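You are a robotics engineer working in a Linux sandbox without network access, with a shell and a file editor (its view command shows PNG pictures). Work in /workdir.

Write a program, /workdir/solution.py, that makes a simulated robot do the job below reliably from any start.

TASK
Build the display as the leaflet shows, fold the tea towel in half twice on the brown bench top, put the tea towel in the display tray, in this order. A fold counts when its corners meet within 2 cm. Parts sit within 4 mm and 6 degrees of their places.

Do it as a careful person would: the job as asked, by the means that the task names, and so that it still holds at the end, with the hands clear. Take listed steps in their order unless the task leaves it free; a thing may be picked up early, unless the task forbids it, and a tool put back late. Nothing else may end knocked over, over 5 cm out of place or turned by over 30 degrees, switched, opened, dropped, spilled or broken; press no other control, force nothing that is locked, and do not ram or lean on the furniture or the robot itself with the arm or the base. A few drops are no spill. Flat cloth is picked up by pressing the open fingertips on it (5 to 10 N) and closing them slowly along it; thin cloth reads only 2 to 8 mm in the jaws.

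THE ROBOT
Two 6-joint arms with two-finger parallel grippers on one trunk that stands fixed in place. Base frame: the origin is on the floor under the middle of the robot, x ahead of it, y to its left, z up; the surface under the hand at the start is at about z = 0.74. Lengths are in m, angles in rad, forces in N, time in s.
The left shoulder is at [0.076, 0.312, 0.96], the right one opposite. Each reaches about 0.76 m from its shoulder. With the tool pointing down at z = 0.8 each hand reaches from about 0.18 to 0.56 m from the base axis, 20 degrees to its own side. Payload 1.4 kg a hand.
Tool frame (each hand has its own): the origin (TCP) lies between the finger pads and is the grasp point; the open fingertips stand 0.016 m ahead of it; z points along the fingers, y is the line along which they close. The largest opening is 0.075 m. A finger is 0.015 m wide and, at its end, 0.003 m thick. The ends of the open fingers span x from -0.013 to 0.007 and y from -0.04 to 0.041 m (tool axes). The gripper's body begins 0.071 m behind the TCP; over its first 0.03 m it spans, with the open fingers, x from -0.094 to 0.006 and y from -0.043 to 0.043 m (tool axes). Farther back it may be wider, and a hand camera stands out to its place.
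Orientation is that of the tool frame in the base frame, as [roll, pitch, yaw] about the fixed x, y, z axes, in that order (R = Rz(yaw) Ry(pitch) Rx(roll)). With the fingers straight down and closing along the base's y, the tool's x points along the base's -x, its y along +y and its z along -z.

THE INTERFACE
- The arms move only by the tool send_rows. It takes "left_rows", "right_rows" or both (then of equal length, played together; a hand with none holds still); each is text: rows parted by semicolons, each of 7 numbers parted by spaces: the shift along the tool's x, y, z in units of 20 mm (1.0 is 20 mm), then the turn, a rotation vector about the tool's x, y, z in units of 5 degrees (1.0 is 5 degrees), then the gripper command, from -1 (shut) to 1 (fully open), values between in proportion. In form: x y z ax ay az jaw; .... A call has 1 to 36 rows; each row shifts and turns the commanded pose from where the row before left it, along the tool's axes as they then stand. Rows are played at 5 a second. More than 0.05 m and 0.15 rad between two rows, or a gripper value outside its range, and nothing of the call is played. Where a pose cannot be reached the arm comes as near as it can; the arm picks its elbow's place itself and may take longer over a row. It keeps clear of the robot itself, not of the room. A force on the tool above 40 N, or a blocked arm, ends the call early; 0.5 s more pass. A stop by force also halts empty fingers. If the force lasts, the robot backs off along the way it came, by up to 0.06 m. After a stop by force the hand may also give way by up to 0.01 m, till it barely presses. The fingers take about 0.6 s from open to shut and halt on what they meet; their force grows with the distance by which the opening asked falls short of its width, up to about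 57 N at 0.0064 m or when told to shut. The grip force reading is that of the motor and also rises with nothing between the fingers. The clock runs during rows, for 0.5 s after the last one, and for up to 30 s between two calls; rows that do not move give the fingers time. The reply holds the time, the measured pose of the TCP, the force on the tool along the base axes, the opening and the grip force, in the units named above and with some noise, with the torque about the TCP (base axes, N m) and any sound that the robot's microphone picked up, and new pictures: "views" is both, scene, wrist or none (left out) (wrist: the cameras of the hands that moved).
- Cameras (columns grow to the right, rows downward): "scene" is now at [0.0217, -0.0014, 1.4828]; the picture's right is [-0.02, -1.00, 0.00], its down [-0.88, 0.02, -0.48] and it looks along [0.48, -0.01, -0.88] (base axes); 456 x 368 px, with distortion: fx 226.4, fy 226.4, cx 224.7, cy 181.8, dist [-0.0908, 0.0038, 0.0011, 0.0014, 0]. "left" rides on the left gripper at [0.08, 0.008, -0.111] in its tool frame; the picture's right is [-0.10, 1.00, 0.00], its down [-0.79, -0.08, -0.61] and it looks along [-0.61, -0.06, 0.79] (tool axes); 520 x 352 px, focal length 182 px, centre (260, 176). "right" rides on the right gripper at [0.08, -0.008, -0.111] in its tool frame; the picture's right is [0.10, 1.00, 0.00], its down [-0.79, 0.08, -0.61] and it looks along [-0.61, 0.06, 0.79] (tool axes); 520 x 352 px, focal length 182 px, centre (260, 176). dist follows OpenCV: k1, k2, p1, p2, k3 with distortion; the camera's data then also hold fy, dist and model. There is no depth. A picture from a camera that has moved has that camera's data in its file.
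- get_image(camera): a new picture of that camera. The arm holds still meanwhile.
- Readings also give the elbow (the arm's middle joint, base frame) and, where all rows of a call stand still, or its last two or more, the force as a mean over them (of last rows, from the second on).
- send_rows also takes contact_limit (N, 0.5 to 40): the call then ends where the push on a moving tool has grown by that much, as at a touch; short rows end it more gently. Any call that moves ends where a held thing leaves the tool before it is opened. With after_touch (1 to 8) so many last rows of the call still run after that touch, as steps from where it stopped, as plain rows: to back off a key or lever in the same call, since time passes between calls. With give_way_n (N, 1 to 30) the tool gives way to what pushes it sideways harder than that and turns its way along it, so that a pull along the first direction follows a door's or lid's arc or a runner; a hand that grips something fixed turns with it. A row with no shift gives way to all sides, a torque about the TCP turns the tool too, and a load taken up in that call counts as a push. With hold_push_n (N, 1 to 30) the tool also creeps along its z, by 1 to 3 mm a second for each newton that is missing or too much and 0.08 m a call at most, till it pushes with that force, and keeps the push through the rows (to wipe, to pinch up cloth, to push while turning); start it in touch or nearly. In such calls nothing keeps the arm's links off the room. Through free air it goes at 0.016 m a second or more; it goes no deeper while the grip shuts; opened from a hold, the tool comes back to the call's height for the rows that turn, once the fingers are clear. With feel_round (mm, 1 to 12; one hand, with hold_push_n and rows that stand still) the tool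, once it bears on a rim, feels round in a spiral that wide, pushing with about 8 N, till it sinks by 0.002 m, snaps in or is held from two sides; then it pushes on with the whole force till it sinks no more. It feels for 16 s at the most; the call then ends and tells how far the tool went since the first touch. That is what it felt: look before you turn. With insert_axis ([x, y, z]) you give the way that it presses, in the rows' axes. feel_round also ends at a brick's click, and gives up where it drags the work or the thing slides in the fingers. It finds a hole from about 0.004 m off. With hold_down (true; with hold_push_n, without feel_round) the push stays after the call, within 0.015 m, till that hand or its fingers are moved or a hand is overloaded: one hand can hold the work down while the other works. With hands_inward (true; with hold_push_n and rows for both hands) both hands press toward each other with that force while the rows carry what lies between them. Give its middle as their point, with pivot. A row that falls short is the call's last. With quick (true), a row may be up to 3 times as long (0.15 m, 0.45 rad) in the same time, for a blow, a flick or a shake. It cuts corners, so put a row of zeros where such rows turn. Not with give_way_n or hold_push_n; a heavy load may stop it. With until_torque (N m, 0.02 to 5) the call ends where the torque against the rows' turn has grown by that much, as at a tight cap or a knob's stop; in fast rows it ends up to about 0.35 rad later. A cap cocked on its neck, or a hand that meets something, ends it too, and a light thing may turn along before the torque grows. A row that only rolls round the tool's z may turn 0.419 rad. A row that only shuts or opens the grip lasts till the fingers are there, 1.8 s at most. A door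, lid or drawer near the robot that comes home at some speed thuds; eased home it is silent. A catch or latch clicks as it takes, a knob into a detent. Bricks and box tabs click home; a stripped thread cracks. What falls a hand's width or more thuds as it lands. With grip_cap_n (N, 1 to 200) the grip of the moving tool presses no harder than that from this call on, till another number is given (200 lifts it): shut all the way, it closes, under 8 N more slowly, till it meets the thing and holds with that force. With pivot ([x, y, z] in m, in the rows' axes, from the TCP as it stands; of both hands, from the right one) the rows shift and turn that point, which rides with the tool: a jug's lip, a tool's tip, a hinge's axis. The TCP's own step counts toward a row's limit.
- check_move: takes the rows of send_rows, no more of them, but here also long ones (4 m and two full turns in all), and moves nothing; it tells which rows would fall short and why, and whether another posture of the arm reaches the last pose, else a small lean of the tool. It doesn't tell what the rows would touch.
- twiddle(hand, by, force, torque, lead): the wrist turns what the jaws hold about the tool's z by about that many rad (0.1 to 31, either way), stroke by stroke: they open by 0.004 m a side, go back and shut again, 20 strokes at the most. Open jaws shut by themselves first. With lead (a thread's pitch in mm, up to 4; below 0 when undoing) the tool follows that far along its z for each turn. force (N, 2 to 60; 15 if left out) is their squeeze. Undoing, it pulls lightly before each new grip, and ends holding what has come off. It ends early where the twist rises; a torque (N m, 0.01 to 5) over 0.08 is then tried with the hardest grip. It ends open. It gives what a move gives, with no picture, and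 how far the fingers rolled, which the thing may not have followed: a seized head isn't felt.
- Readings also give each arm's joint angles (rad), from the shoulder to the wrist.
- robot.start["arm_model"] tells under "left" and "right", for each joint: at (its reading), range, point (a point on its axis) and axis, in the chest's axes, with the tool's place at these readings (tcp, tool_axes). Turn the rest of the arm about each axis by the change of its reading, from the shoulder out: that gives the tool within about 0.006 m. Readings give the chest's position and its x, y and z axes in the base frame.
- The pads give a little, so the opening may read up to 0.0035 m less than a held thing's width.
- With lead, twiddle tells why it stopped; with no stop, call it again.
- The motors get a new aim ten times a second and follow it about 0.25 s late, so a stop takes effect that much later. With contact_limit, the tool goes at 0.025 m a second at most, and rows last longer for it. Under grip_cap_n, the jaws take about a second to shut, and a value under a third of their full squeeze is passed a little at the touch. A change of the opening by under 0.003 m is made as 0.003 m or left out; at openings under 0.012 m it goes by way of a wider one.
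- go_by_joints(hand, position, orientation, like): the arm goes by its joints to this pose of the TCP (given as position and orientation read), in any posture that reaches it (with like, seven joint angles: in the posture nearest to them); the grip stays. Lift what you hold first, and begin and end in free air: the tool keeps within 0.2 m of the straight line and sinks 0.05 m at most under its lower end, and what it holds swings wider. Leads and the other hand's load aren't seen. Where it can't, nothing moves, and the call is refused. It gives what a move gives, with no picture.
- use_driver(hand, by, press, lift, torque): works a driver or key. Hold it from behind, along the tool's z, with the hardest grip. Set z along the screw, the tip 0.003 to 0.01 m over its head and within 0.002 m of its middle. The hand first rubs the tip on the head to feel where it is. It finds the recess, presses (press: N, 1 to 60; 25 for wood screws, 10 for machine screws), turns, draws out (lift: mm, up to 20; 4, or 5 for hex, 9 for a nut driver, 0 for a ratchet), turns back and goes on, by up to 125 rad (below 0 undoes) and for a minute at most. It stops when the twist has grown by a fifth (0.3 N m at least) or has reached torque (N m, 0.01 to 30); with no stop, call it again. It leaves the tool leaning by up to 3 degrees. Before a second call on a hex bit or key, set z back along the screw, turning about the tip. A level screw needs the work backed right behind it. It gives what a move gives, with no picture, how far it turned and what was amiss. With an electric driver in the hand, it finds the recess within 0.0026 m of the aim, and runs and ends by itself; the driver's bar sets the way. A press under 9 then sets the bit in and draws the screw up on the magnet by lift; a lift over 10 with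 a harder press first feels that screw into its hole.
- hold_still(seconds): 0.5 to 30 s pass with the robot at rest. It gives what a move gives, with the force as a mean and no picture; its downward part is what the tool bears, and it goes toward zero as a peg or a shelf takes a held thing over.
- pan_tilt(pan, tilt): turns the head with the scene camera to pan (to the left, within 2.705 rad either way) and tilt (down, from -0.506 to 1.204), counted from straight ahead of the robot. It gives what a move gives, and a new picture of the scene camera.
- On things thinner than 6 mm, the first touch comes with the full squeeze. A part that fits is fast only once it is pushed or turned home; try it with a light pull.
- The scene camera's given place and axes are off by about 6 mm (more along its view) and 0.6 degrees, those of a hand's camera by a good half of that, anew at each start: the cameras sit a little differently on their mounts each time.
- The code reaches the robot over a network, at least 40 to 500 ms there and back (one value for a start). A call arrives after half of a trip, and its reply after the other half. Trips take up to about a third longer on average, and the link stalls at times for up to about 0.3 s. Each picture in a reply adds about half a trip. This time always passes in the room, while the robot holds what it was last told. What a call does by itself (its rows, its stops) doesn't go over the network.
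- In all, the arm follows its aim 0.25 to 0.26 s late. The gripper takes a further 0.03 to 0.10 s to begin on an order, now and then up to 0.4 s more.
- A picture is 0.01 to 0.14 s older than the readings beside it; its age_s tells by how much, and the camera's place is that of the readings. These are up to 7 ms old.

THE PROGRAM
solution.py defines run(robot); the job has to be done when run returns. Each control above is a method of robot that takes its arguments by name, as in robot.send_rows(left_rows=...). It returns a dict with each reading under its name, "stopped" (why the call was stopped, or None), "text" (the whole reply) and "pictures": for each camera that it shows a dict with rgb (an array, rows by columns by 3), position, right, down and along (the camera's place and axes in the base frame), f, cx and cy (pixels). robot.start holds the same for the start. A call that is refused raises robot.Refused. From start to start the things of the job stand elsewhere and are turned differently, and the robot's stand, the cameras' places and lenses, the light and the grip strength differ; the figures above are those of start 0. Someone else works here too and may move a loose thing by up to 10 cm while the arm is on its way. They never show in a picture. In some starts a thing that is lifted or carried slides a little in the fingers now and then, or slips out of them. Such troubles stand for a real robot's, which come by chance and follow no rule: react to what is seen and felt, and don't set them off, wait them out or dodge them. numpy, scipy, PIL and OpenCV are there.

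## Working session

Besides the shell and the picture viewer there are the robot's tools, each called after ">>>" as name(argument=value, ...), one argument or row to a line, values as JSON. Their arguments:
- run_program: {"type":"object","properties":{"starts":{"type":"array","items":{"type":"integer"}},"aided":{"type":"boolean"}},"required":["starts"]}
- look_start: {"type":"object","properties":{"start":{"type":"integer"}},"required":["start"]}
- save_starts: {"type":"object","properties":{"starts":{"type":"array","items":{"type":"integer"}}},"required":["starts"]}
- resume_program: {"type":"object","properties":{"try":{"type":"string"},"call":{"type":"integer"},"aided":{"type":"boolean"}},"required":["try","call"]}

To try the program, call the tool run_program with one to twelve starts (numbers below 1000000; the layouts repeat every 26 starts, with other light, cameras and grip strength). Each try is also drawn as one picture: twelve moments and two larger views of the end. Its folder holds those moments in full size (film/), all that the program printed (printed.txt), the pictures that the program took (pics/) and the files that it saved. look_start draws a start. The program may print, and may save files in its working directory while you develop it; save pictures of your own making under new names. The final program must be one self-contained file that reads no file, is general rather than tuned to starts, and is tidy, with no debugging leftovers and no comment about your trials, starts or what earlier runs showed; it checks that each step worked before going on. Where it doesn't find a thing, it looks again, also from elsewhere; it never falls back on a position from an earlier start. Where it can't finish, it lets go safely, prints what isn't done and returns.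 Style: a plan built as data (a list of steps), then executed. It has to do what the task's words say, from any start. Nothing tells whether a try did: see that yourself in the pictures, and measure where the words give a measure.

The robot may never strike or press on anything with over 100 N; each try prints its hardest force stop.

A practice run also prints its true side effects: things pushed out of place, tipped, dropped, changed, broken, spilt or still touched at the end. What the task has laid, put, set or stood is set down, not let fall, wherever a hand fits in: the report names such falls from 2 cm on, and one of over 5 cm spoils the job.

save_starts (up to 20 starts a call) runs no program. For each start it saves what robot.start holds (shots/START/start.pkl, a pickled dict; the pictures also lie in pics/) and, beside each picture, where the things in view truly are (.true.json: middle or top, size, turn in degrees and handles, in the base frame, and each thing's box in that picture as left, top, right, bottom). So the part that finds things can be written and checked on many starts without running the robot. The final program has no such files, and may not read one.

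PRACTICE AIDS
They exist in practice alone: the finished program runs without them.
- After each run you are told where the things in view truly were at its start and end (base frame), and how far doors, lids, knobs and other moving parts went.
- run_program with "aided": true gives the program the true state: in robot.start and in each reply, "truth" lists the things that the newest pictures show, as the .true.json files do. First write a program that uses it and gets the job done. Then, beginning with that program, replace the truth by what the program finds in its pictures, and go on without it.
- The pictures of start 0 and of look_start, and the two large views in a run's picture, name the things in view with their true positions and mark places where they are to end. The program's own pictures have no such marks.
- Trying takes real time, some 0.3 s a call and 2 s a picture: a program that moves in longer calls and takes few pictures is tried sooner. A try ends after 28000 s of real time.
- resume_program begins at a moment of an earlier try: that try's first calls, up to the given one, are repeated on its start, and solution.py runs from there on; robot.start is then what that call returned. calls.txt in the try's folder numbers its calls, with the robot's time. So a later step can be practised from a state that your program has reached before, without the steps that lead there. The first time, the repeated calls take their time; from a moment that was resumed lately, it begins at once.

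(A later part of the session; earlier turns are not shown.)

```bash
cd /workdir && cat src/a_kin.py src/c_solid.py src/h_rig.py
```

```text
import time
from functools import cache
from itertools import islice, product

import cv2
import numpy as np
from scipy import ndimage
from scipy.spatial import ConvexHull
from scipy.spatial.transform import Rotation

UP = np.array([0.0, 0.0, 1.0])
SIDE = {"left": -1.0, "right": 1.0}
Q_LOW = np.array([-2.583, -1.535, 0.035, -1.535, 0.035, -2.059])
Q_HIGH = np.array([3.019, 2.059, 3.054, 1.535, 3.106, 2.059])
TOOL_AT_ZERO = np.array([[0.0, 0, 1], [0, 1, 0], [-1, 0, 0]])
WRIST_TO_TCP = np.array([0.044, 0.0, 0.1663])
UPPER, FORE, FORE_BEND, WRIST = 0.264, 0.25224, 0.24017, 0.074


def unit(v):
    v = np.asarray(v, float)
    return v / np.linalg.norm(v)


def rot(v):
    return cv2.Rodrigues(np.asarray(v, float))[0]


def rotvec(R):
    return Rotation.from_matrix(R).as_rotvec()


def rx(a):
    c, s = np.cos(a), np.sin(a)
    return np.array([[1, 0, 0], [0, c, -s], [0, s, c]])


def ry(a):
    c, s = np.cos(a), np.sin(a)
    return np.array([[c, 0, s], [0, 1, 0], [-s, 0, c]])


def rz(a):
    c, s = np.cos(a), np.sin(a)
    return np.array([[c, -s, 0], [s, c, 0], [0, 0, 1]])


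def pose(p=(0, 0, 0), R=None):
    T = np.eye(4)
    T[:3, 3] = p
    if R is not None:
        T[:3, :3] = R
    return T


def inv(T):
    return pose(-T[:3, :3].T @ T[:3, 3], T[:3, :3].T)


def apply(T, pts):
    return np.asarray(pts, float) @ T[:3, :3].T + T[:3, 3]


def shifted(T, d):
    return pose(T[:3, 3] + d, T[:3, :3])


def wrap(a):
    return (a + np.pi) % (2 * np.pi) - np.pi


def tool_axes(heading, tilt=0.0):
    """Fingers down, the camera looking along `heading`; `tilt` swings the fingers that way."""
    return rz(heading) @ ry(np.pi / 2 - tilt) @ TOOL_AT_ZERO


def arm_base(side):
    return np.array([0.06, -0.3 * SIDE[side], 0.96])


def links(side, q):
    """Shoulder, elbow, wrist joint, wrist centre and the tool's pose for six joint angles."""
    s = SIDE[side]
    A = rz(s * q[0])
    shoulder = arm_base(side) + A[:, 0] * 0.02
    elbow = shoulder + A @ np.array([np.sin(q[1]), 0, np.cos(q[1])]) * UPPER
    a = q[1] + q[2] - FORE_BEND
    joint = elbow + A @ np.array([np.sin(a), 0, np.cos(a)]) * FORE
    B = A @ ry(q[1] + q[2] + q[3] - np.pi / 2)
    centre = joint + B[:, 0] * WRIST
    R = B @ rz(-s * (q[4] - np.pi / 2)) @ rx(s * q[5]) @ TOOL_AT_ZERO
    return shoulder, elbow, joint, centre, pose(centre + R @ WRIST_TO_TCP, R)


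def fk(side, q):
    return links(side, q)[4]


def ik(side, T):
    """Elbow-up joint angles for a tool pose, or None where the arm is too short."""
    s = SIDE[side]
    R = T[:3, :3]
    w = T[:3, 3] - R @ WRIST_TO_TCP - arm_base(side)
    azimuth = np.arctan2(w[1], w[0])
    M = rz(-azimuth) @ R @ TOOL_AT_ZERO.T
    pitch = np.arctan2(-M[2, 0], M[0, 0])
    yaw = np.arcsin(np.clip(M[1, 0], -1, 1))
    roll = np.arctan2(-M[1, 2], M[1, 1])
    r = np.hypot(w[0], w[1]) - 0.02 - WRIST * np.cos(pitch)
    z = w[2] + WRIST * np.sin(pitch)
    c = (r * r + z * z - UPPER ** 2 - FORE ** 2) / (2 * UPPER * FORE)
    if abs(c) > 1:
        return None
    bend = np.arccos(c)
    q1 = np.arctan2(r, z) - np.arctan2(FORE * np.sin(bend), UPPER + FORE * np.cos(bend))
    q2 = bend + FORE_BEND
    return np.array([s * azimuth, q1, q2, pitch + np.pi / 2 - q1 - q2, np.pi / 2 - s * yaw, s * roll])


def blend(A, B, t):
    R = rot(rotvec(B[:3, :3] @ A[:3, :3].T) * t) @ A[:3, :3]
    return pose(A[:3, 3] + (B[:3, 3] - A[:3, 3]) * t, R)


def gap(A, B):
    """Distance and angle between two poses."""
    return np.linalg.norm(A[:3, 3] - B[:3, 3]), np.linalg.norm(rotvec(A[:3, :3].T @ B[:3, :3]))


def line(A, B, stride=0.025, turn=0.1):
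    d, a = gap(A, B)
    n = max(1, int(np.ceil(max(d / stride, a / turn))))
    return [blend(A, B, (k + 1) / n) for k in range(n)]


def heading_of(v):
    return np.arctan2(v[1], v[0])


class Solid:
    """A convex body, given by its corners."""

    def __init__(self, corners):
        self.corners = np.asarray(corners, float)
        hull = ConvexHull(self.corners)
        self.planes = np.unique(hull.equations.round(6) + 0.0, axis=0)
        self.edges = [self.corners[np.delete(face, k)] for i, face in enumerate(hull.simplices)
                      for k, j in enumerate(hull.neighbors[i])
                      if j > i and hull.equations[i, :3] @ hull.equations[j, :3] < 0.999]
        self.skin = np.vstack([np.linspace(a, b, 2 + min(30, int(np.linalg.norm(b - a) / 0.008))) for a, b in self.edges])
        self.middle = (self.corners.min(0) + self.corners.max(0)) / 2
        self.radius = np.linalg.norm(self.corners - self.middle, axis=1).max()

    def distance(self, P):
        return (P @ self.planes[:, :3].T + self.planes[:, 3]).max(-1)

    def hides(self, eye, P, grow):
        """Which points lie in or behind this body, grown a little, as seen from the eye."""
        start = self.planes[:, :3] @ eye + self.planes[:, 3] - grow
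        slope = (P - eye) @ self.planes[:, :3].T
        cut = -start / np.where(np.abs(slope) < 1e-12, 1e-12, slope)
        enter = np.where(slope < 0, cut, 0).max(1)
        leave = np.where(slope >= 0, cut, 1).min(1)
        return np.maximum(enter, 0) < np.minimum(leave, 1)


def slabs(*layers):
    """The hull of rectangles, each given as (x0, x1, y0, y1, z)."""
    return Solid([[x, y, z] for x0, x1, y0, y1, z in layers for x in (x0, x1) for y in (y0, y1)])


def box(x, y, z0, z1):
    return slabs((-x / 2, x / 2, -y / 2, y / 2, z0), (-x / 2, x / 2, -y / 2, y / 2, z1))


def frame_along(a, b):
    """A pose at a whose z axis points to b."""
    z = unit(np.subtract(b, a))
    x = unit(np.cross([0, 1, 0] if abs(z[1]) < 0.9 else [1, 0, 0], z))
    return pose(a, np.column_stack([x, np.cross(z, x), z]))


def rod(a, b, radius, sides=8):
    angles = (np.arange(sides) + 0.5) * 2 * np.pi / sides
    ring = radius * np.c_[np.cos(angles), np.sin(angles), 0 * angles]
    return Solid(apply(frame_along(a, b), np.r_[ring, ring + UP * np.linalg.norm(np.subtract(b, a))]))


def placed(solids, T):
    return [(solid, T) for solid in solids]


def clearance(first, second, enough=0.03):
    """The least distance between two lists of placed solids, counted up to `enough`."""
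    if not first or not second:
        return enough
    A, B = ([(apply(T, s.middle), s.radius) for s, T in group] for group in (first, second))
    apart = np.linalg.norm(np.array([c for c, _ in A])[:, None] - np.array([c for c, _ in B]), axis=2)
    apart -= np.array([r for _, r in A])[:, None] + np.array([r for _, r in B])
    least = enough
    for i, j in zip(*np.nonzero(apart < enough)):
        (a, Ta), (b, Tb) = first[i], second[j]
        D = inv(Tb) @ Ta
        if b.distance(apply(D, a.middle)) - a.radius < least:
            least = min(least, b.distance(apply(D, a.skin)).min(), a.distance(apply(inv(D), b.skin)).min())
    return least


def slide_path(start, goal, corners, outlines, margin):
    """Poses that slide a body with these corners toward a goal, swerving round others as seen from above."""
    ways, path, shift = np.array([rz(angle)[0] for angle in np.radians(np.arange(0, 360, 3))]), [start], np.zeros(3)
    for k, T in enumerate(line(start, goal, 0.012, 0.06) + [goal] * 20):
        shift *= max(0, 1 - 0.007 / (np.linalg.norm(shift) + 1e-9))
        for outline in outlines * 2:
            needs = (outline @ ways.T).max(0) - ((apply(T, corners) + shift) @ ways.T).min(0) + min(margin, 0.005 * k)
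            shift += ways[needs.argmin()] * max(0, needs.min())
        if sum(gap(path[-1], shifted(T, shift))) > 0.003:
            path.append(shifted(T, shift))
    return path


FINGER = [slabs((-0.005, 0.005, 0, 0.003, 0.016), (-0.052, 0.005, 0, 0.014, -0.034), (-0.052, 0.005, 0, 0.022, -0.066)),
          slabs((-0.052, -0.040, 0, 0.014, -0.034), (-0.094, -0.040, 0, 0.024, -0.052), (-0.094, 0.005, 0, 0.024, -0.069))]
FINGERS = {1: FINGER, -1: [Solid(s.corners * [1, -1, 1]) for s in FINGER]}
PALM = [slabs((-0.092, 0.002, -0.042, 0.042, -0.061), (-0.088, -0.004, -0.042, 0.042, -0.088)),
        slabs((-0.095, -0.060, -0.016, 0.016, -0.090), (-0.095, -0.060, -0.016, 0.016, -0.112)),
        rod([-0.044, 0, -0.088], [-0.044, 0, -0.200], 0.032, 10)]
LENS = {side: [rod([0.075, -0.008 * s, -0.105], [0.093, -0.008 * s, -0.128], 0.017, 6),
               rod([-0.02, 0, -0.125], [0.085, -0.008 * s, -0.118], 0.005, 4)] for side, s in SIDE.items()}
UPPER_ARM = rod([0, 0, -0.03], [0, 0, UPPER + 0.03], 0.05, 6)
FOREARM = rod([0, 0, -0.03], [0, 0, FORE + 0.03], 0.045, 6)
WRIST_MOTOR = slabs((-WRIST - 0.03, 0.032, -0.036, 0.036, 0.028), (-0.035, 0.032, -0.032, 0.032, 0.098))


def fingers(T, width):
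    return [(s, T @ pose([0, sign * width / 2, 0])) for sign in FINGERS for s in FINGERS[sign]]


def hand_solids(side, T, width):
    return fingers(T, width) + placed(PALM + LENS[side], T)


def link_solids(side, q):
    shoulder, elbow, joint, centre, _ = links(side, q)
    wrist = pose(centre, rz(SIDE[side] * q[0]) @ ry(q[1] + q[2] + q[3] - np.pi / 2))
    return [(WRIST_MOTOR, wrist), (FOREARM, frame_along(elbow, joint)), (UPPER_ARM, frame_along(shoulder, elbow))]


OPENING = 0.075
DEAD_BAND = np.radians([[-0.53, -1.45, -0.9, -0.9, -0.7, -0.7], [0.5, 1.2, 0.6, 0.7, 0.6, 0.65]])
BACKLASH = np.radians([0.16, 0, 0, 0, 0, 0])
STIFFNESS = np.array([80.0, 80, 80, 15, 10, 10])
SLACK = spread(1.5, 0.35)


class Trouble(Exception):
    """A step did not work out."""


def jaw_for(width):
    return float(np.clip(2 * width / OPENING - 1, -1, 1))


def motor_pose(reply, side):
    return pose(reply[side + "_position"], Rotation.from_euler("xyz", reply[side + "_orientation"]).as_matrix())


def joint_readings(reply, side):
    """The six joint angles, taken from the tool's pose where that gives them more finely."""
    q = np.delete(np.array(reply[side + "_joint angles"], float), 2)
    finer = ik(side, motor_pose(reply, side))
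    return finer if finer is not None and np.abs(finer - q).max() < 0.004 else q


class Arm:
    """One arm: what its motors report, the aim that it was last given, and its calibrated frames."""

    def __init__(self, side, belief, start):
        self.side, self.belief = side, belief
        self.joints = Joints(belief, side, joint_readings(start, side))
        self.hand = Frame(belief, self.joints, pose(), SLACK)
        mount = inv(motor_pose(start, side)) @ stated_pose(start["pictures"][side])
        self.camera = Frame(belief, self.hand, mount, spread(3.0, 0.4))
        self.aim, self.aim_known, self.jaw, self.holding = self.q, True, 1.0, 0.0
        self.band, self.way, self.turned = DEAD_BAND.copy(), np.zeros(6), self.q
        self.read(start)

    @property
    def q(self):
        return self.joints.q

    @property
    def tool(self):
        return self.hand.T

    def read(self, reply):
        """Takes new readings; the farther the arm has gone, the less is known of its slack."""
        motors = joint_readings(reply, self.side)
        q = self.turned = np.clip(self.turned, motors - BACKLASH, motors + BACKLASH)
        gone = np.linalg.norm(q - self.q)
        if gone > 0.003:
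            keep = np.exp(-gone / 0.7)
            self.hand.local = blend(pose(), self.hand.local, keep)
            self.belief.forget(self.hand, SLACK * (1.02 - keep ** 2), keep)
        self.joints.q = q
        self.width = reply[self.side + "_gripper_width"]
        self.force = np.array(reply[self.side + "_contact_force"])

    def solve(self, T):
        """The motor readings at which the tool truly stands at T, or None."""
        q = ik(self.side, inv(self.joints.parent.T) @ T @ inv(self.hand.local))
        return None if q is None else q - self.joints.local

    def need(self, T):
        """The motor readings for a pose, or for one a little nearer where the arm is too short."""
        for nearer in np.arange(0, 0.025, 0.002):
            q = self.solve(shifted(T, unit(arm_base(self.side) - T[:3, 3]) * nearer))
            if q is not None:
                return q
        raise Trouble(f"the {self.side} arm cannot reach {T[:3, 3].round(3)}")

    def pressing(self, T, point, force):
        """The joint angles to aim at, so that the tool, held up at T by a touch at a point, presses with this force."""
        q, local = self.need(T), apply(inv(T), point)
        levers = np.array([apply(self.tool_at(q + turn), local) - apply(self.tool_at(q), local) for turn in np.eye(6) * 1e-5])
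        return q + levers @ force / 1e-5 / STIFFNESS

    def ease(self, T):
        """How far (rad) the arm stays from its limits and from full stretch with the tool at T."""
        q = self.solve(T)
        if q is None:
            return -1.0
        return min((q - Q_LOW).min(), (Q_HIGH - q).min(), 0.5 * (q[2] - FORE_BEND - 0.15))

    def comfort(self, T):
        """Rates a pose: higher away from the limits and with a straighter wrist."""
        ease = self.ease(T)
        return ease if ease < 0 else min(ease, 0.35) - 0.05 * np.abs(self.solve(T)[4:] - (np.pi / 2, 0)).sum()

    def tool_at(self, q):
        return self.joints.parent.T @ fk(self.side, q + self.joints.local) @ self.hand.local

    def solids(self, q, width):
        """The hand's and the links' solids at these joint angles; the upper arm comes last."""
        base = self.joints.parent.T
        return (hand_solids(self.side, self.tool_at(q), width)
                + [(s, base @ T) for s, T in link_solids(self.side, q + self.joints.local)])

    def aims_for(self, qs):
        """Aims that lead each joint by its friction band, so that the arm itself follows qs."""
        aims, here, self.way = [], self.q, np.zeros(6)
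        idle = np.radians(0.12)
        lead = np.clip(self.aim - self.q, self.band[0] + idle, self.band[1] - idle)
        for q in qs:
            going = np.abs(q - here) > np.radians(0.07)
            way = np.where(going, np.sign(q - here), self.way)
            self.way, self.turned = way, np.where(way != self.way, here, self.turned)
            here = np.where(going, q, here)
            aim = here + np.where(self.way == 0, lead, np.where(self.way > 0, self.band[1], self.band[0]))
            aims.append(np.clip(aim, Q_LOW + 0.005, Q_HIGH - 0.005))
        return aims

    def learn(self):
        """After a move through free air, the lead of each joint that was to move shows its band's edge."""
        for edge, way in enumerate((-1, 1)):
            change = np.where(self.way == way, self.aim - self.q - self.band[edge], 0)
            self.band[edge] += change
            self.band[1 - edge] += 0.4 * change
        self.band = np.clip(self.band, DEAD_BAND - np.radians(0.9), DEAD_BAND + np.radians(0.9))


class Rig:
    """Both arms and the calls that move them."""

    def __init__(self, robot, belief):
        self.robot = robot
        self.arm = {side: Arm(side, belief, robot.start) for side in SIDE}
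        self.stopped, self.text = None, ""

    def take(self, reply):
        for arm in self.arm.values():
            arm.read(reply)
        self.stopped, self.text = reply["stopped"], reply["text"]
        return reply

    def rows_for(self, aims, jaws):
        """Joint aims and jaw commands, cut into steps that the robot accepts."""
        count = max(len(a) for a in aims.values())
        tracks, rows = {}, {side: [] for side in aims}
        for side, a in aims.items():
            arm = self.arm[side]
            j = list(jaws.get(side, [arm.jaw]))
            tracks[side] = [np.r_[arm.aim, arm.jaw]] + [np.r_[a[min(k, len(a) - 1)], j[min(k, len(j) - 1)]]
                                                        for k in range(count)]
        for k in range(count):
            gaps = [gap(fk(side, t[k]), fk(side, t[k + 1])) for side, t in tracks.items()]
            parts = 1 + int(max(max(d / 0.042, a / 0.13) for d, a in gaps))
            for side, t in tracks.items():
                rows[side] += list(np.linspace(t[k], t[k + 1], parts + 1)[1:])
        return rows

    def play(self, aims, jaws=None, **options):
        """Sends joint aims, one list per arm. Returns whether all of them were played."""
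        rows = self.rows_for(aims, jaws or {})
        for first in range(0, len(rows[next(iter(rows))]), 36):
            text = {}
            for side in rows:
                poses = [fk(side, self.arm[side].aim)] + [fk(side, row) for row in rows[side][first:first + 36]]
                lines = []
                for A, B, row in zip(poses, poses[1:], rows[side][first:]):
                    D = inv(A) @ B
                    numbers = [*(D[:3, 3] / 0.02), *(rotvec(D[:3, :3]) / np.radians(5)), np.clip(row[6], -1, 1)]
                    lines.append(" ".join(f"{v:.5f}" for v in numbers))
                text[side + "_rows"] = "; ".join(lines)
            self.take(self.robot.send_rows(**text, **options))
            for side in rows:
                arm, last = self.arm[side], rows[side][first:first + 36][-1]
                arm.aim, arm.jaw = last[:6], last[6]
                if self.stopped or "hold_push_n" in options:
                    arm.aim, arm.aim_known = arm.q, False
            if self.stopped:
                return False
        return True

    def resync(self, side):
        """Gives the arm its own place as its aim, after a call that left the aim unknown."""
        arm = self.arm[side]
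        q, M = arm.q, fk(side, arm.q)
        angles = Rotation.from_matrix(M[:3, :3]).as_euler("xyz")
        self.take(self.robot.go_by_joints(hand=side, position=M[:3, 3].tolist(), orientation=angles.tolist(),
                                          like=np.insert(q, 2, 0.0).tolist()))
        arm.aim, arm.aim_known, arm.band = q, True, DEAD_BAND.copy()

    def track(self, paths, jaws=None, free=True, **options):
        """Moves the arms through lists of joint angles; `free` says that they touch nothing."""
        aims = {side: self.arm[side].aims_for(qs) for side, qs in paths.items()}
        done = self.play({side: a + a[-1:] for side, a in aims.items()}, jaws, **options)
        if done and free:
            for side in paths:
                self.arm[side].learn()
        return done

    def follow(self, paths, **options):
        """Moves the tools through lists of poses."""
        return self.track({side: [self.arm[side].need(T) for T in poses] for side, poses in paths.items()}, **options)

    def move(self, side, T, stride=0.02, turn=0.1, **options):
        return self.follow({side: line(self.arm[side].tool, T, stride, turn)}, **options)

    def settle(self, goals, within=0.001, tries=4):
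        """Corrects small misses of the tools in free air."""
        for _ in range(tries):
            off = {side: [T] for side, T in goals.items() if np.dot(gap(self.arm[side].tool, T), (1, 0.06)) > within}
            if not off:
                return
            self.follow(off)

    def set_jaws(self, widths, rows=1, rest=3, **options):
        jaws = {s: np.linspace(self.arm[s].jaw, jaw_for(w), rows + 1)[1:] for s, w in widths.items()}
        return self.play({s: [self.arm[s].aim] * (rows + rest) for s in widths}, jaws, **options)
```

```bash
cd /workdir && cat src/i_world.py src/j_moves.py
```

```text
STANDING = spread(np.array([12, 12, 0.3]), np.array([0.05, 0.05, 6]))
UNEVEN = spread(np.array([2, 2, 1]), np.array([1.5, 1.5, 3]))
SEATED = spread(np.array([0.5, 0.4, 0.4]), np.array([1.2, 1.2, 1.2]))
JAW_SHADE = slabs((-0.06, 0.005, -0.02, 0.02, -0.06), (-0.06, 0.005, -0.02, 0.02, 0.016))
FINGERTIP = np.array([0.0047, 0.002, 0.0164])
CHECK, STRIPE = 0.046, 0.015
FACING = np.array([[1.0, 0, 0], [0, 1, 0], [-1, 0, 0], [0, -1, 0]])


class Thing(Frame):
    """A rigid thing in the room."""

    def __init__(self, belief, name, shape):
        super().__init__(belief, None, pose(), STANDING)
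        self.name, self.shape, self.known, self.play = name, shape, False, STANDING

    def put(self, parent, T, doubt, play):
        """Believes the thing to be at T, fixed to a parent; `play` is how far it may come to shift there."""
        self.reset(parent, T, doubt)
        self.known, self.play = True, play

    @property
    def solids(self):
        return placed(self.shape.solids, self.T) if self.known else []

    @property
    def middle(self):
        return apply(self.T, self.shape.middle)

    @property
    def corners(self):
        return apply(self.T, self.shape.corners)


def doubt_about(point, R, doubt, T):
    """A doubt given about a point along the axes R, in the axes of a thing at T."""
    A = np.linalg.solve(twist_map(T), twist_map(pose(point, R)))
    return A @ doubt @ A.T


def on_bench(T, rest=pose()):
    """The pose near T at which a thing lies flat on the bench, in one of its ways to rest."""
    flat = pose(UP * BENCH_Z, rz(heading_of(T[:3, :3] @ rest[0, :3]))) @ rest
    return shifted(flat, (T - flat)[:3, 3] * (1, 1, 0))


class Sighting:
    """Points of a frame and the pixels at which they were seen."""

    def __init__(self, points, uv):
        self.points, self.uv = np.repeat(points, 2, 0), np.repeat(uv, 2, 0)
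        self.normals, self.weights = np.tile(np.eye(2), (len(uv), 1)), np.full(2 * len(uv), 1 / 0.4 ** 2)


class Outline:
    """The towel as it lies: a rectangle on the bench, and the points at which its sides were last seen."""

    def __init__(self, T, size):
        self.T, self.size, self.seen = T, np.array(size, float), [np.zeros((0, 3))] * 4

    @property
    def middle(self):
        return self.T[:3, 3]

    @property
    def corners(self):
        return apply(self.T, lattice((-0.5, 0.5), (-0.5, 0.5), (0, 0), (2, 2, 1)) * np.r_[self.size, 0])

    def bulge(self, side):
        """How far the middle of a side stands out beyond its ends."""
        P = apply(inv(self.T), self.seen[side])
        along = P @ FACING[side - 1] * 2 / self.size[1 - side % 2]
        return -np.polyfit(along, P @ FACING[side], 2)[0] if len(P) > 20 else 0.0

    def complete(self, size):
        """Places a side that is hidden or hangs over the bench's edge by the opposite side and the towel's known size."""
        for k, out in enumerate(FACING):
            if len(self.seen[k]) < 0.6 * len(self.seen[k - 2]) and self.T[0, :3] @ out < -0.7:
                self.T = self.T @ pose(out * (size - self.size)[k % 2] / 2)
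                self.size[k % 2] = size[k % 2]

    def fit(self, seen):
        """Moves the sides onto points that were seen on them; a side without any follows the opposite one."""
        side = np.concatenate([np.full(len(points), k) for k, points in enumerate(seen)])
        P, n = apply(inv(self.T), np.vstack(seen)), FACING[side]
        A, b = np.c_[np.eye(4)[side], np.cross(P, n)[:, 2]], (P * n).sum(1) - np.tile(self.size / 2, 2)[side]
        habit = np.array([[1, 0, 1, 0, 0], [0, 1, 0, 1, 0]])
        prior, weights = habit.T @ habit * 0.3 + np.eye(5) * 1e-4, np.ones(len(b))
        for width in (0.01, 0.005, 0.003, 0.003):
            d = np.linalg.solve(A.T @ (A * weights[:, None]) + prior, A.T @ (b * weights))
            weights = 1 / (1 + ((A @ d - b) / width) ** 2)
        self.T = self.T @ pose(R=rz(-d[4])) @ pose([*(d[:2] - d[2:4]) / 2, 0])
        self.size, self.seen = self.size + d[:2] + d[2:4], seen


class World:
    """What is known of the robot and the things around it, and how pictures add to that."""

    def __init__(self, robot):
        self.belief = Belief()
        self.rig = Rig(robot, self.belief)
        self.arm = self.rig.arm
        self.neck = Frame(self.belief, None, stated_pose(robot.start["pictures"]["scene"]), spread(0.5, 0.05))
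        self.head = Frame(self.belief, self.neck, pose(), spread(np.array([6, 6, 10]), 0.6))
        self.things = [Thing(self.belief, name, shape) for name, shape in (
            ("leaflet", LEAFLET), ("tray", TRAY), ("post block", BLOCK), ("sign", SIGN), ("label", LABEL),
            ("hoop", HOOP), ("first post", POST), ("second post", POST))]
        self.leaflet, self.tray, self.block, self.sign, self.label, self.hoop, *self.posts = self.things
        self.towel, self.front, self.stripes, self.rail_votes = None, None, np.ones(2), 0.0

    def picture(self, camera):
        picture = self.rig.robot.get_image(camera=camera)["pictures"][camera]
        return View(picture, self.head if camera == "scene" else self.arm[camera].camera)

    def turn_head(self, pan, tilt):
        picture = self.rig.take(self.rig.robot.pan_tilt(pan=pan, tilt=tilt))["pictures"]["scene"]
        self.neck.local = stated_pose(picture)
        return View(picture, self.head)

    def screens(self, view, thing=None):
        """Everything that can hide a thing in this view."""
        out = [(s, T, 0.001) for other in self.things if other is not thing for s, T in other.solids]
        out += [(s, T, 0.004) for s, T in BEAM[:1]]
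        for arm in self.arm.values():
            if view.camera is arm.camera:
                out += [(s, T, 0.002) for s, T in fingers(arm.tool, arm.width) + placed(PALM, arm.tool)]
                if thing and thing.shape is POST and thing.parent is arm.hand:
                    out.append((JAW_SHADE, arm.tool, 0.0))
            else:
                out += [(s, T, 0.004) for s, T in arm.solids(arm.q, arm.width)]
        return out

    def sight_fingertips(self, side):
        """Calibrates where the hand's camera sits from its open fingertips before a light wall."""
        arm, view = self.arm[side], self.picture(side)
        tips = np.array([FINGERTIP * (1, s, 1) + (0, s * arm.width / 2, 0) for s in (-1, 1)])
        grey, found = view.rgb.mean(2), []
        offsets = np.stack(np.meshgrid(*[np.arange(-14, 14, 0.25)] * 2), -1)
        for tip in tips:
            guess, back = view.project(apply(arm.tool, [tip, tip - (0.01, 0, 0.02)]))
            patch = sample(grey, guess + offsets)
            labels, _ = ndimage.label(patch < (np.percentile(patch, 3) + np.percentile(patch, 70)) / 2)
            finger = offsets[labels == 1 + np.bincount(labels.ravel(), minlength=2)[1:].argmax()]
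            if not len(finger):
                return False
            reach = finger @ unit(guess - back)
            found.append(guess + finger[reach > reach.max() - 0.6].mean(0))
        return self.belief.fuse(view, arm.hand, Sighting(tips, np.array(found)), 20)

    def see(self, view, thing):
        """Refines the pose of a thing near where it is believed. Returns whether it was recognised, None if hidden."""
        shape, screens = thing.shape, self.screens(view, thing)
        shown, whole = (len(in_sight(view, shape, thing.T, some)[0]) for some in (screens, []))
        if not thing.known or shown < max(15, 0.3 * whole):
            return None
        if shape is HOOP and abs(unit(thing.middle - view.T[:3, 3]) @ thing.T[:3, 1]) < 0.3:
            return None
        doubt = self.belief.between(thing, view.camera) + spread(0.7, 0.4)
        match = max((Match(view, shape, anneal(view, shape, thing.T, 2 * doubt, screens, stages), doubt, screens)
                     for stages in (FINE, COARSE)), key=lambda match: match.merit)
        if match.quality < 0.75:
            wide = doubt + thing.play
            moved = Match(view, shape, anneal(view, shape, thing.T, wide, screens), wide, screens)
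            if moved.good and moved.merit > match.merit + 0.18:
                self.belief.forget(thing, thing.play, 1.0)
                match = moved
        if match.good and not self.belief.fuse(view, thing, match, 35):
            self.belief.forget(thing, thing.play, 1.0)
            return self.belief.fuse(view, thing, match, 70)
        return match.good if match.count >= 15 else None

    def orient_tray(self, view):
        """Counts what a picture tells about which end of the tray has the rail, and turns the belief if need be."""
        tray, screens = self.tray, self.screens(view, self.tray)
        doubt = self.belief.between(tray, view.camera) + spread(np.array([3, 10, 0.5]), np.array([0.2, 0.2, 1]))
        kept, turned = (Match(view, TRAY, anneal(view, TRAY, T, doubt, screens), doubt, screens)
                        for T in (tray.T, tray.T @ pose([0, -0.012, 0], rz(np.pi))))
        self.rail_votes += kept.merit - turned.merit
        if self.rail_votes < 0:
            tray.put(None, on_bench(turned.T), STANDING, STANDING)
            self.rail_votes *= -1
            self.see(view, tray)

    def seeds(self, view, thing, rest, near, radius):
        """Spots on the bench where the picture has the colour of a thing that rests this way."""
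        shape, cell = thing.shape, 0.005
        z = BENCH_Z + apply(rest, shape.middle)[2]
        xs, ys = np.arange(0.12, 0.95, cell), np.arange(-0.85, 0.85, cell)
        P = np.stack(np.meshgrid(xs, ys, [z], indexing="ij"), -1).reshape(-1, 3)
        uv = view.project(P)
        tint, blue = (sample(view.tint(colour), uv) * view.shows(uv) for colour in (shape.colour, "blue"))
        size = 0.15 * np.ptp(shape.corners, axis=0).max() / cell
        blobs = (ndimage.gaussian_filter((tint - blue).reshape(len(xs), -1), size)
                 - 1.8 * ndimage.gaussian_filter(tint.reshape(len(xs), -1), 4 * size))
        peaks = ((blobs == ndimage.maximum_filter(blobs, 7)) & (blobs > 0.02)).ravel()
        peaks = np.nonzero(peaks & (np.linalg.norm(P[:, :2] - near[:2], axis=1) < radius))[0]
        peaks = peaks[~hidden(view.T[:3, 3], P[peaks], self.screens(view, thing))]
        return P[peaks[np.argsort(-blobs.ravel()[peaks])[:10]]]

    def find(self, view, thing, near, radius, any_way=False, seeds=None):
        """Searches a part of the bench for a thing. Returns whether it was found."""
        shape, screens, guesses = thing.shape, self.screens(view, thing), []
        size = np.ptp(shape.corners, axis=0).max()
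        shifts = lattice((-0.12 * size, 0.12 * size), (-0.12 * size, 0.12 * size), (0, 0), (7, 7, 1))
        for rest in shape.rests if any_way else shape.rests[:1]:
            for seed in self.seeds(view, thing, rest, near, radius) if seeds is None else seeds:
                tries = []
                for yaw in np.radians(np.arange(0, 360, 12)):
                    T = pose(R=rz(yaw)) @ rest
                    T = shifted(T, seed - apply(T, shape.middle))
                    scores = rate(view, shape, T, np.c_[shifts @ T[:3, :3], 0 * shifts], screens, 2.0)
                    tries.append((scores.max(), shifted(T, shifts[scores.argmax()]), rest))
                guesses += sorted(tries, key=lambda guess: -guess[0])[:3]
        best, others = None, [s for other in self.things if other is not thing and not other.parent for s in other.solids]
        for _, T, rest in sorted(guesses, key=lambda guess: -guess[0])[:6]:
            play = doubt_about(apply(T, shape.middle), np.eye(3), STANDING + any_way * UNEVEN, T)
            doubt = play + doubt_about(apply(T, shape.middle), np.eye(3), spread(np.array([30 * size] * 2 + [2]), 0.6), T)
            T = anneal(view, shape, T, doubt, screens)
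            for start in [T] + [T @ pose([0, y, 0], rz(np.pi)) for y in (0, -0.024) if shape is TRAY]:
                match = Match(view, shape, start, doubt, screens)
                if match.good and match.score > 0.8 and (best is None or match.score > best[0].score) and (
                        any_way or clearance(placed(shape.solids, match.T), others) > -0.004):
                    best = match, on_bench(match.T, rest), play
        if best is None:
            return False
        thing.put(None, best[1], best[2], best[2])
        self.belief.fuse(view, thing, best[0])
        return True

    def cloth_map(self, view, cell):
        """The bench from above: places, how blue each one is, and whether the picture shows it."""
        xs, ys = np.arange(0.1, 0.9, cell), np.arange(-0.8, 0.7, cell)
        P = np.stack(np.meshgrid(xs, ys, [BENCH_Z + 0.002], indexing="ij"), -1)[:, :, 0]
        uv = view.project(P)
        shown = view.shows(uv)
        shown[shown] = ~hidden(view.T[:3, 3], P[shown], self.screens(view))
        return P, uv, shown

    def find_towel(self, view):
        """Finds the towel's rough outline as the largest patch with its blue in it, near where it is expected."""
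        P, uv, shown = self.cloth_map(view, 0.004)
        blue = (sample(view.tint("blue"), uv) > 0.6) & shown
        pale = ndimage.binary_opening((sample(view.tones(), uv)[..., 0] > 0.33) & shown)
        labels, count = ndimage.label(pale & ndimage.binary_dilation(blue, iterations=4))
        away = np.linalg.norm(P[blue] - (self.towel.middle if self.towel else (0.42, 0, BENCH_Z)), axis=1)
        votes = np.bincount(labels[blue], np.exp(-(away / 0.35) ** 2), count + 2)[1:]
        if votes.max() < 200:
            return False
        middle, size, turn = cv2.minAreaRect(P[labels == 1 + votes.argmax()][:, :2].astype(np.float32))
        quarters = round((turn - (np.degrees(heading_of(self.towel.T[:3, 0])) if self.towel else 90)) / 90)
        before = self.towel
        self.towel = Outline(pose([*middle, BENCH_Z], rz(np.radians(turn - 90 * quarters))), size[::1 - 2 * (quarters % 2)])
        self.trace_towel(view)
        if before:
            self.towel.complete(before.size)
        else:
            self.front = self.towel.corners[:, 0].min() - 0.025
        return True

    def read_stripes(self, view):
        """Notes to which side of the flat towel's middle the stripe lies, along the axis that runs across the picture."""
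        axis = np.abs(self.towel.T[1, :2]).argmax()
        self.stripes[axis] = np.sign(self.stripe(view, self.towel.T @ pose(R=rz(axis * np.pi / 2)), 0.12, 0.1) or 1)

    def stripe(self, view, T, length=CHECK, width=0.02):
        """How far along x the towel's nearest light stripe lies from the origin of a frame on it; None if unseen."""
        local = lattice((-length, length), (-width, width), (0.004, 0.004), (90, 15, 1))
        P = apply(T, local)
        uv = view.project(P)
        shown = view.shows(uv) & ~hidden(view.T[:3, 3], P, self.screens(view))
        angles = local[shown, :1] * 2 * np.pi / CHECK * (1, 2, 3)
        terms = np.c_[np.cos(angles), np.sin(angles), np.ones(len(angles))]
        fit = np.linalg.lstsq(terms, -sample(view.tones(), uv)[shown, 0], rcond=None)[0]
        if shown.mean() < 0.3 or np.hypot(fit[0], fit[3]) < 0.06:
            return None
        return np.arctan2(fit[3], fit[0]) * CHECK / (2 * np.pi)

    def cloth_edge(self, view, T, half, out, reach=0.03):
        """Points at which the cloth ends, sought across a line that runs to either side of a frame's y axis."""
        count = int(half / 0.0025)
        P = apply(T, lattice((-half, half), (out - reach, out + reach), (0, 0), (count, int(reach / 0.0005), 1)))
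        P = P.reshape(-1, count, 3).swapaxes(0, 1)
        uv = view.project(P)
        shown = view.shows(uv)
        shown[shown] = ~hidden(view.T[:3, 3], P[shown], self.screens(view))
        cloth = np.clip((sample(view.tones(), uv)[..., 0] - 0.3) / 0.15, -1, 1) * shown
        ends = np.clip(np.cumsum(cloth, 1).argmax(1), 8, P.shape[1] - 10)
        return np.array([(row[k] + row[k + 1]) / 2 for row, tone, k in zip(P, cloth, ends)
                         if tone[k - 8:k].mean() > 0.6 and tone[k + 2:k + 9].mean() < -0.6]).reshape(-1, 3)

    def trace_towel(self, view):
        """Refines the towel's outline from its edges in a picture."""
        towel = self.towel
        seen = [self.cloth_edge(view, towel.T @ pose(UP * 0.002, rz((k - 1) * np.pi / 2)), towel.size[1 - k % 2] / 2 - 0.008,
                                towel.size[k % 2] / 2) for k in range(4)]
        if sum(map(len, seen)) > 10:
            towel.fit(seen)


OTHER = {"left": "right", "right": "left"}
SIGHT = np.array([-np.sin(0.26), 0, np.cos(0.26)])
EYE = np.array([0.08, 0, -0.111])


def viewpoint(target, distance, heading, tilt, aside=0.0):
    """The tool pose at which the hand's camera sees a target just past the fingers, or to one side of them."""
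    R = tool_axes(heading, tilt)
    return pose(target - R @ SIGHT * distance, rz(aside) @ R) @ pose(-EYE)


def drawn_back(T, distance):
    return T @ pose([0, 0, -distance])


def grow_trees(start, goal, passable):
    """Joint angles that lead from start to goal, found by growing a tree from each end; or None."""
    rng, trees = np.random.default_rng(0), [[[start]], [[goal]]]
    low = np.maximum(np.minimum(start, goal) - 0.8, Q_LOW + (0.05, 0.05, 0.45, 0.05, 0.05, 0.05))
    high = np.minimum(np.maximum(start, goal) + 0.8, Q_HIGH - 0.05)

    def nearest(tree, q):
        return min(tree, key=lambda branch: np.linalg.norm((branch[-1] - q) * (3, 3, 2, 1, 1, 0.7)))

    for k in range(500):
        aim = rng.uniform(low, high)
        branch = nearest(trees[k % 2], aim)
        q = branch[-1] + (aim - branch[-1]) * rng.uniform(0.05, 0.5)
        if passable(branch[-1], q):
            trees[k % 2].append(branch + [q])
            other = nearest(trees[1 - k % 2], q)
            if passable(q, other[-1]):
                way, stops = (branch + [q] + other[::-1])[::1 - 2 * (k % 2)], [start]
                while len(way) > 1:
                    way = way[next((j for j in range(len(way) - 1, 1, -1) if passable(way[0], way[j])), 1):]
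                    stops.append(way[0])
                return stops
    return None


class Mover:
    """Moves the arms through the room without touching what is known to be there."""

    def __init__(self, world):
        self.world, self.rig, self.arm = world, world.rig, world.arm
        self.care = 1.0

    def held(self, side):
        return [thing for thing in self.world.things if thing.parent is self.arm[side].hand]

    def obstacles(self, side, ignore=(), other_arm=True):
        other, held = self.arm[OTHER[side]], self.held(side)
        things = [s for thing in self.world.things if thing not in ignore and thing not in held for s in thing.solids]
        return things + BENCH + BEAM + (other.solids(other.q, other.width) if other_arm else [])

    def room(self, side, q, obstacles, width=None, enough=0.03, load=True):
        """The least distance of the arm, and what it holds, from the obstacles at these joint angles."""
        arm = self.arm[side]
        solids = arm.solids(q, arm.width if width is None else width)
        held = [s for thing in self.held(side) if load for s in placed(thing.shape.solids, arm.tool_at(q) @ thing.local)]
        return min(clearance(solids[:-1] + held, obstacles, enough), clearance(solids[:-3] + held, solids[-1:], enough))

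    def fits(self, side, T, obstacles, margin, ease=0.1, **options):
        """Whether a pose keeps its margins to obstacles and limits; both shrink with `care` when a plan is hard to find."""
        arm, margin = self.arm[side], max(margin * self.care, 0.0005)
        return arm.ease(T) > ease * self.care and self.room(side, arm.solve(T), obstacles, enough=margin, **options) >= margin

    def within_reach(self, side, T):
        """The pose, drawn in toward the shoulder as far as needed."""
        inward = unit((arm_base(side) - T[:3, 3]) * (1, 1, 0))
        for _ in range(20):
            if self.arm[side].ease(T) > 0.1:
                break
            T = shifted(T, inward * 0.015)
        return T

    def route(self, side, T):
        """A clear way to a pose, as joint angles, or None."""
        arm, obstacles = self.arm[side], self.obstacles(side)
        ends, poses = [arm.q, arm.need(T)], [arm.tool, T]
        rooms = [self.room(side, q, obstacles) for q in ends]

        def steps(a, b):
            count = 1 + int(max(gap(arm.tool_at(a), arm.tool_at(b))[0] / 0.025, np.abs(b - a).max() / 0.1))
            return list(np.linspace(a, b, count + 1)[1:])

        def clear(q):
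            away = [np.dot(gap(arm.tool_at(q), P), (1, 0.05)) for P in poses]
            need = min(margin, *(room - 0.003 + 12 * margin * d for room, d in zip(rooms, away)))
            return self.room(side, q, obstacles, enough=max(need, 0.001)) >= need

        def passable(a, b):
            path = steps(a, b)
            return all(clear(q) for q in path[3::4] + path[1::4] + path[::2])

        for margin in (0.025, 0.012):
            stops = None
            for lifts in ((), (0.04, 0.04), (0.1, 0.03), (0.03, 0.1), (0.1, 0.1), (0.17, 0.17)):
                detour = [self.within_reach(side, shifted(P, UP * lift)) for P, lift in zip(poses, lifts)]
                if all(arm.ease(P) > 0.02 for P in detour):
                    way = [ends[0], *map(arm.solve, detour), ends[1]]
                    if all(map(passable, way, way[1:])):
                        stops = way
                        break
            stops = stops or grow_trees(*ends, passable)
            if stops:
                return [q for a, b in zip(stops, stops[1:]) for q in steps(a, b)]
        return None

    def go(self, side, T):
        """Goes to a pose through free air."""
        if not self.arm[side].aim_known:
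            self.rig.resync(side)
        path = self.route(side, T)
        if path is None:
            raise Trouble(f"no clear way for the {side} arm")
        before = path[-2] if len(path) > 1 else self.arm[side].q
        path[-1:] = [before + (path[-1] - before) * share for share in (0.6, 0.9, 1.0)]
        if not self.rig.track({side: path}):
            raise Trouble(f"the {side} arm was stopped: {self.rig.stopped}")

    def park(self, side):
        """Takes a hand out to its own side, clear of the head's view."""
        self.go(side, pose([0.36, -0.56 * SIDE[side], 1.1], tool_axes(-0.35 * SIDE[side], 1.3)))

    def make_way(self, side, place):
        """Parks a hand that is near a place where the other one is to work."""
        if np.linalg.norm((self.arm[side].tool[:3, 3] - place)[:2]) < 0.35:
            self.park(side)

    def viewpoints(self, side, target, wishes, more_obstacles=()):
        """Clear poses near the wished (distance, heading from the shoulder's, tilt) that look at a target."""
        outward, obstacles = heading_of(target - arm_base(side)), self.obstacles(side) + list(more_obstacles)
        for distance, heading, tilt in wishes:
            for more in (0, 0.04, 0.08, 0.14):
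                T = self.within_reach(side, viewpoint(target, distance + more, outward + heading, tilt + more))
                if self.fits(side, T, obstacles, 0.03):
                    yield T
                    break
```

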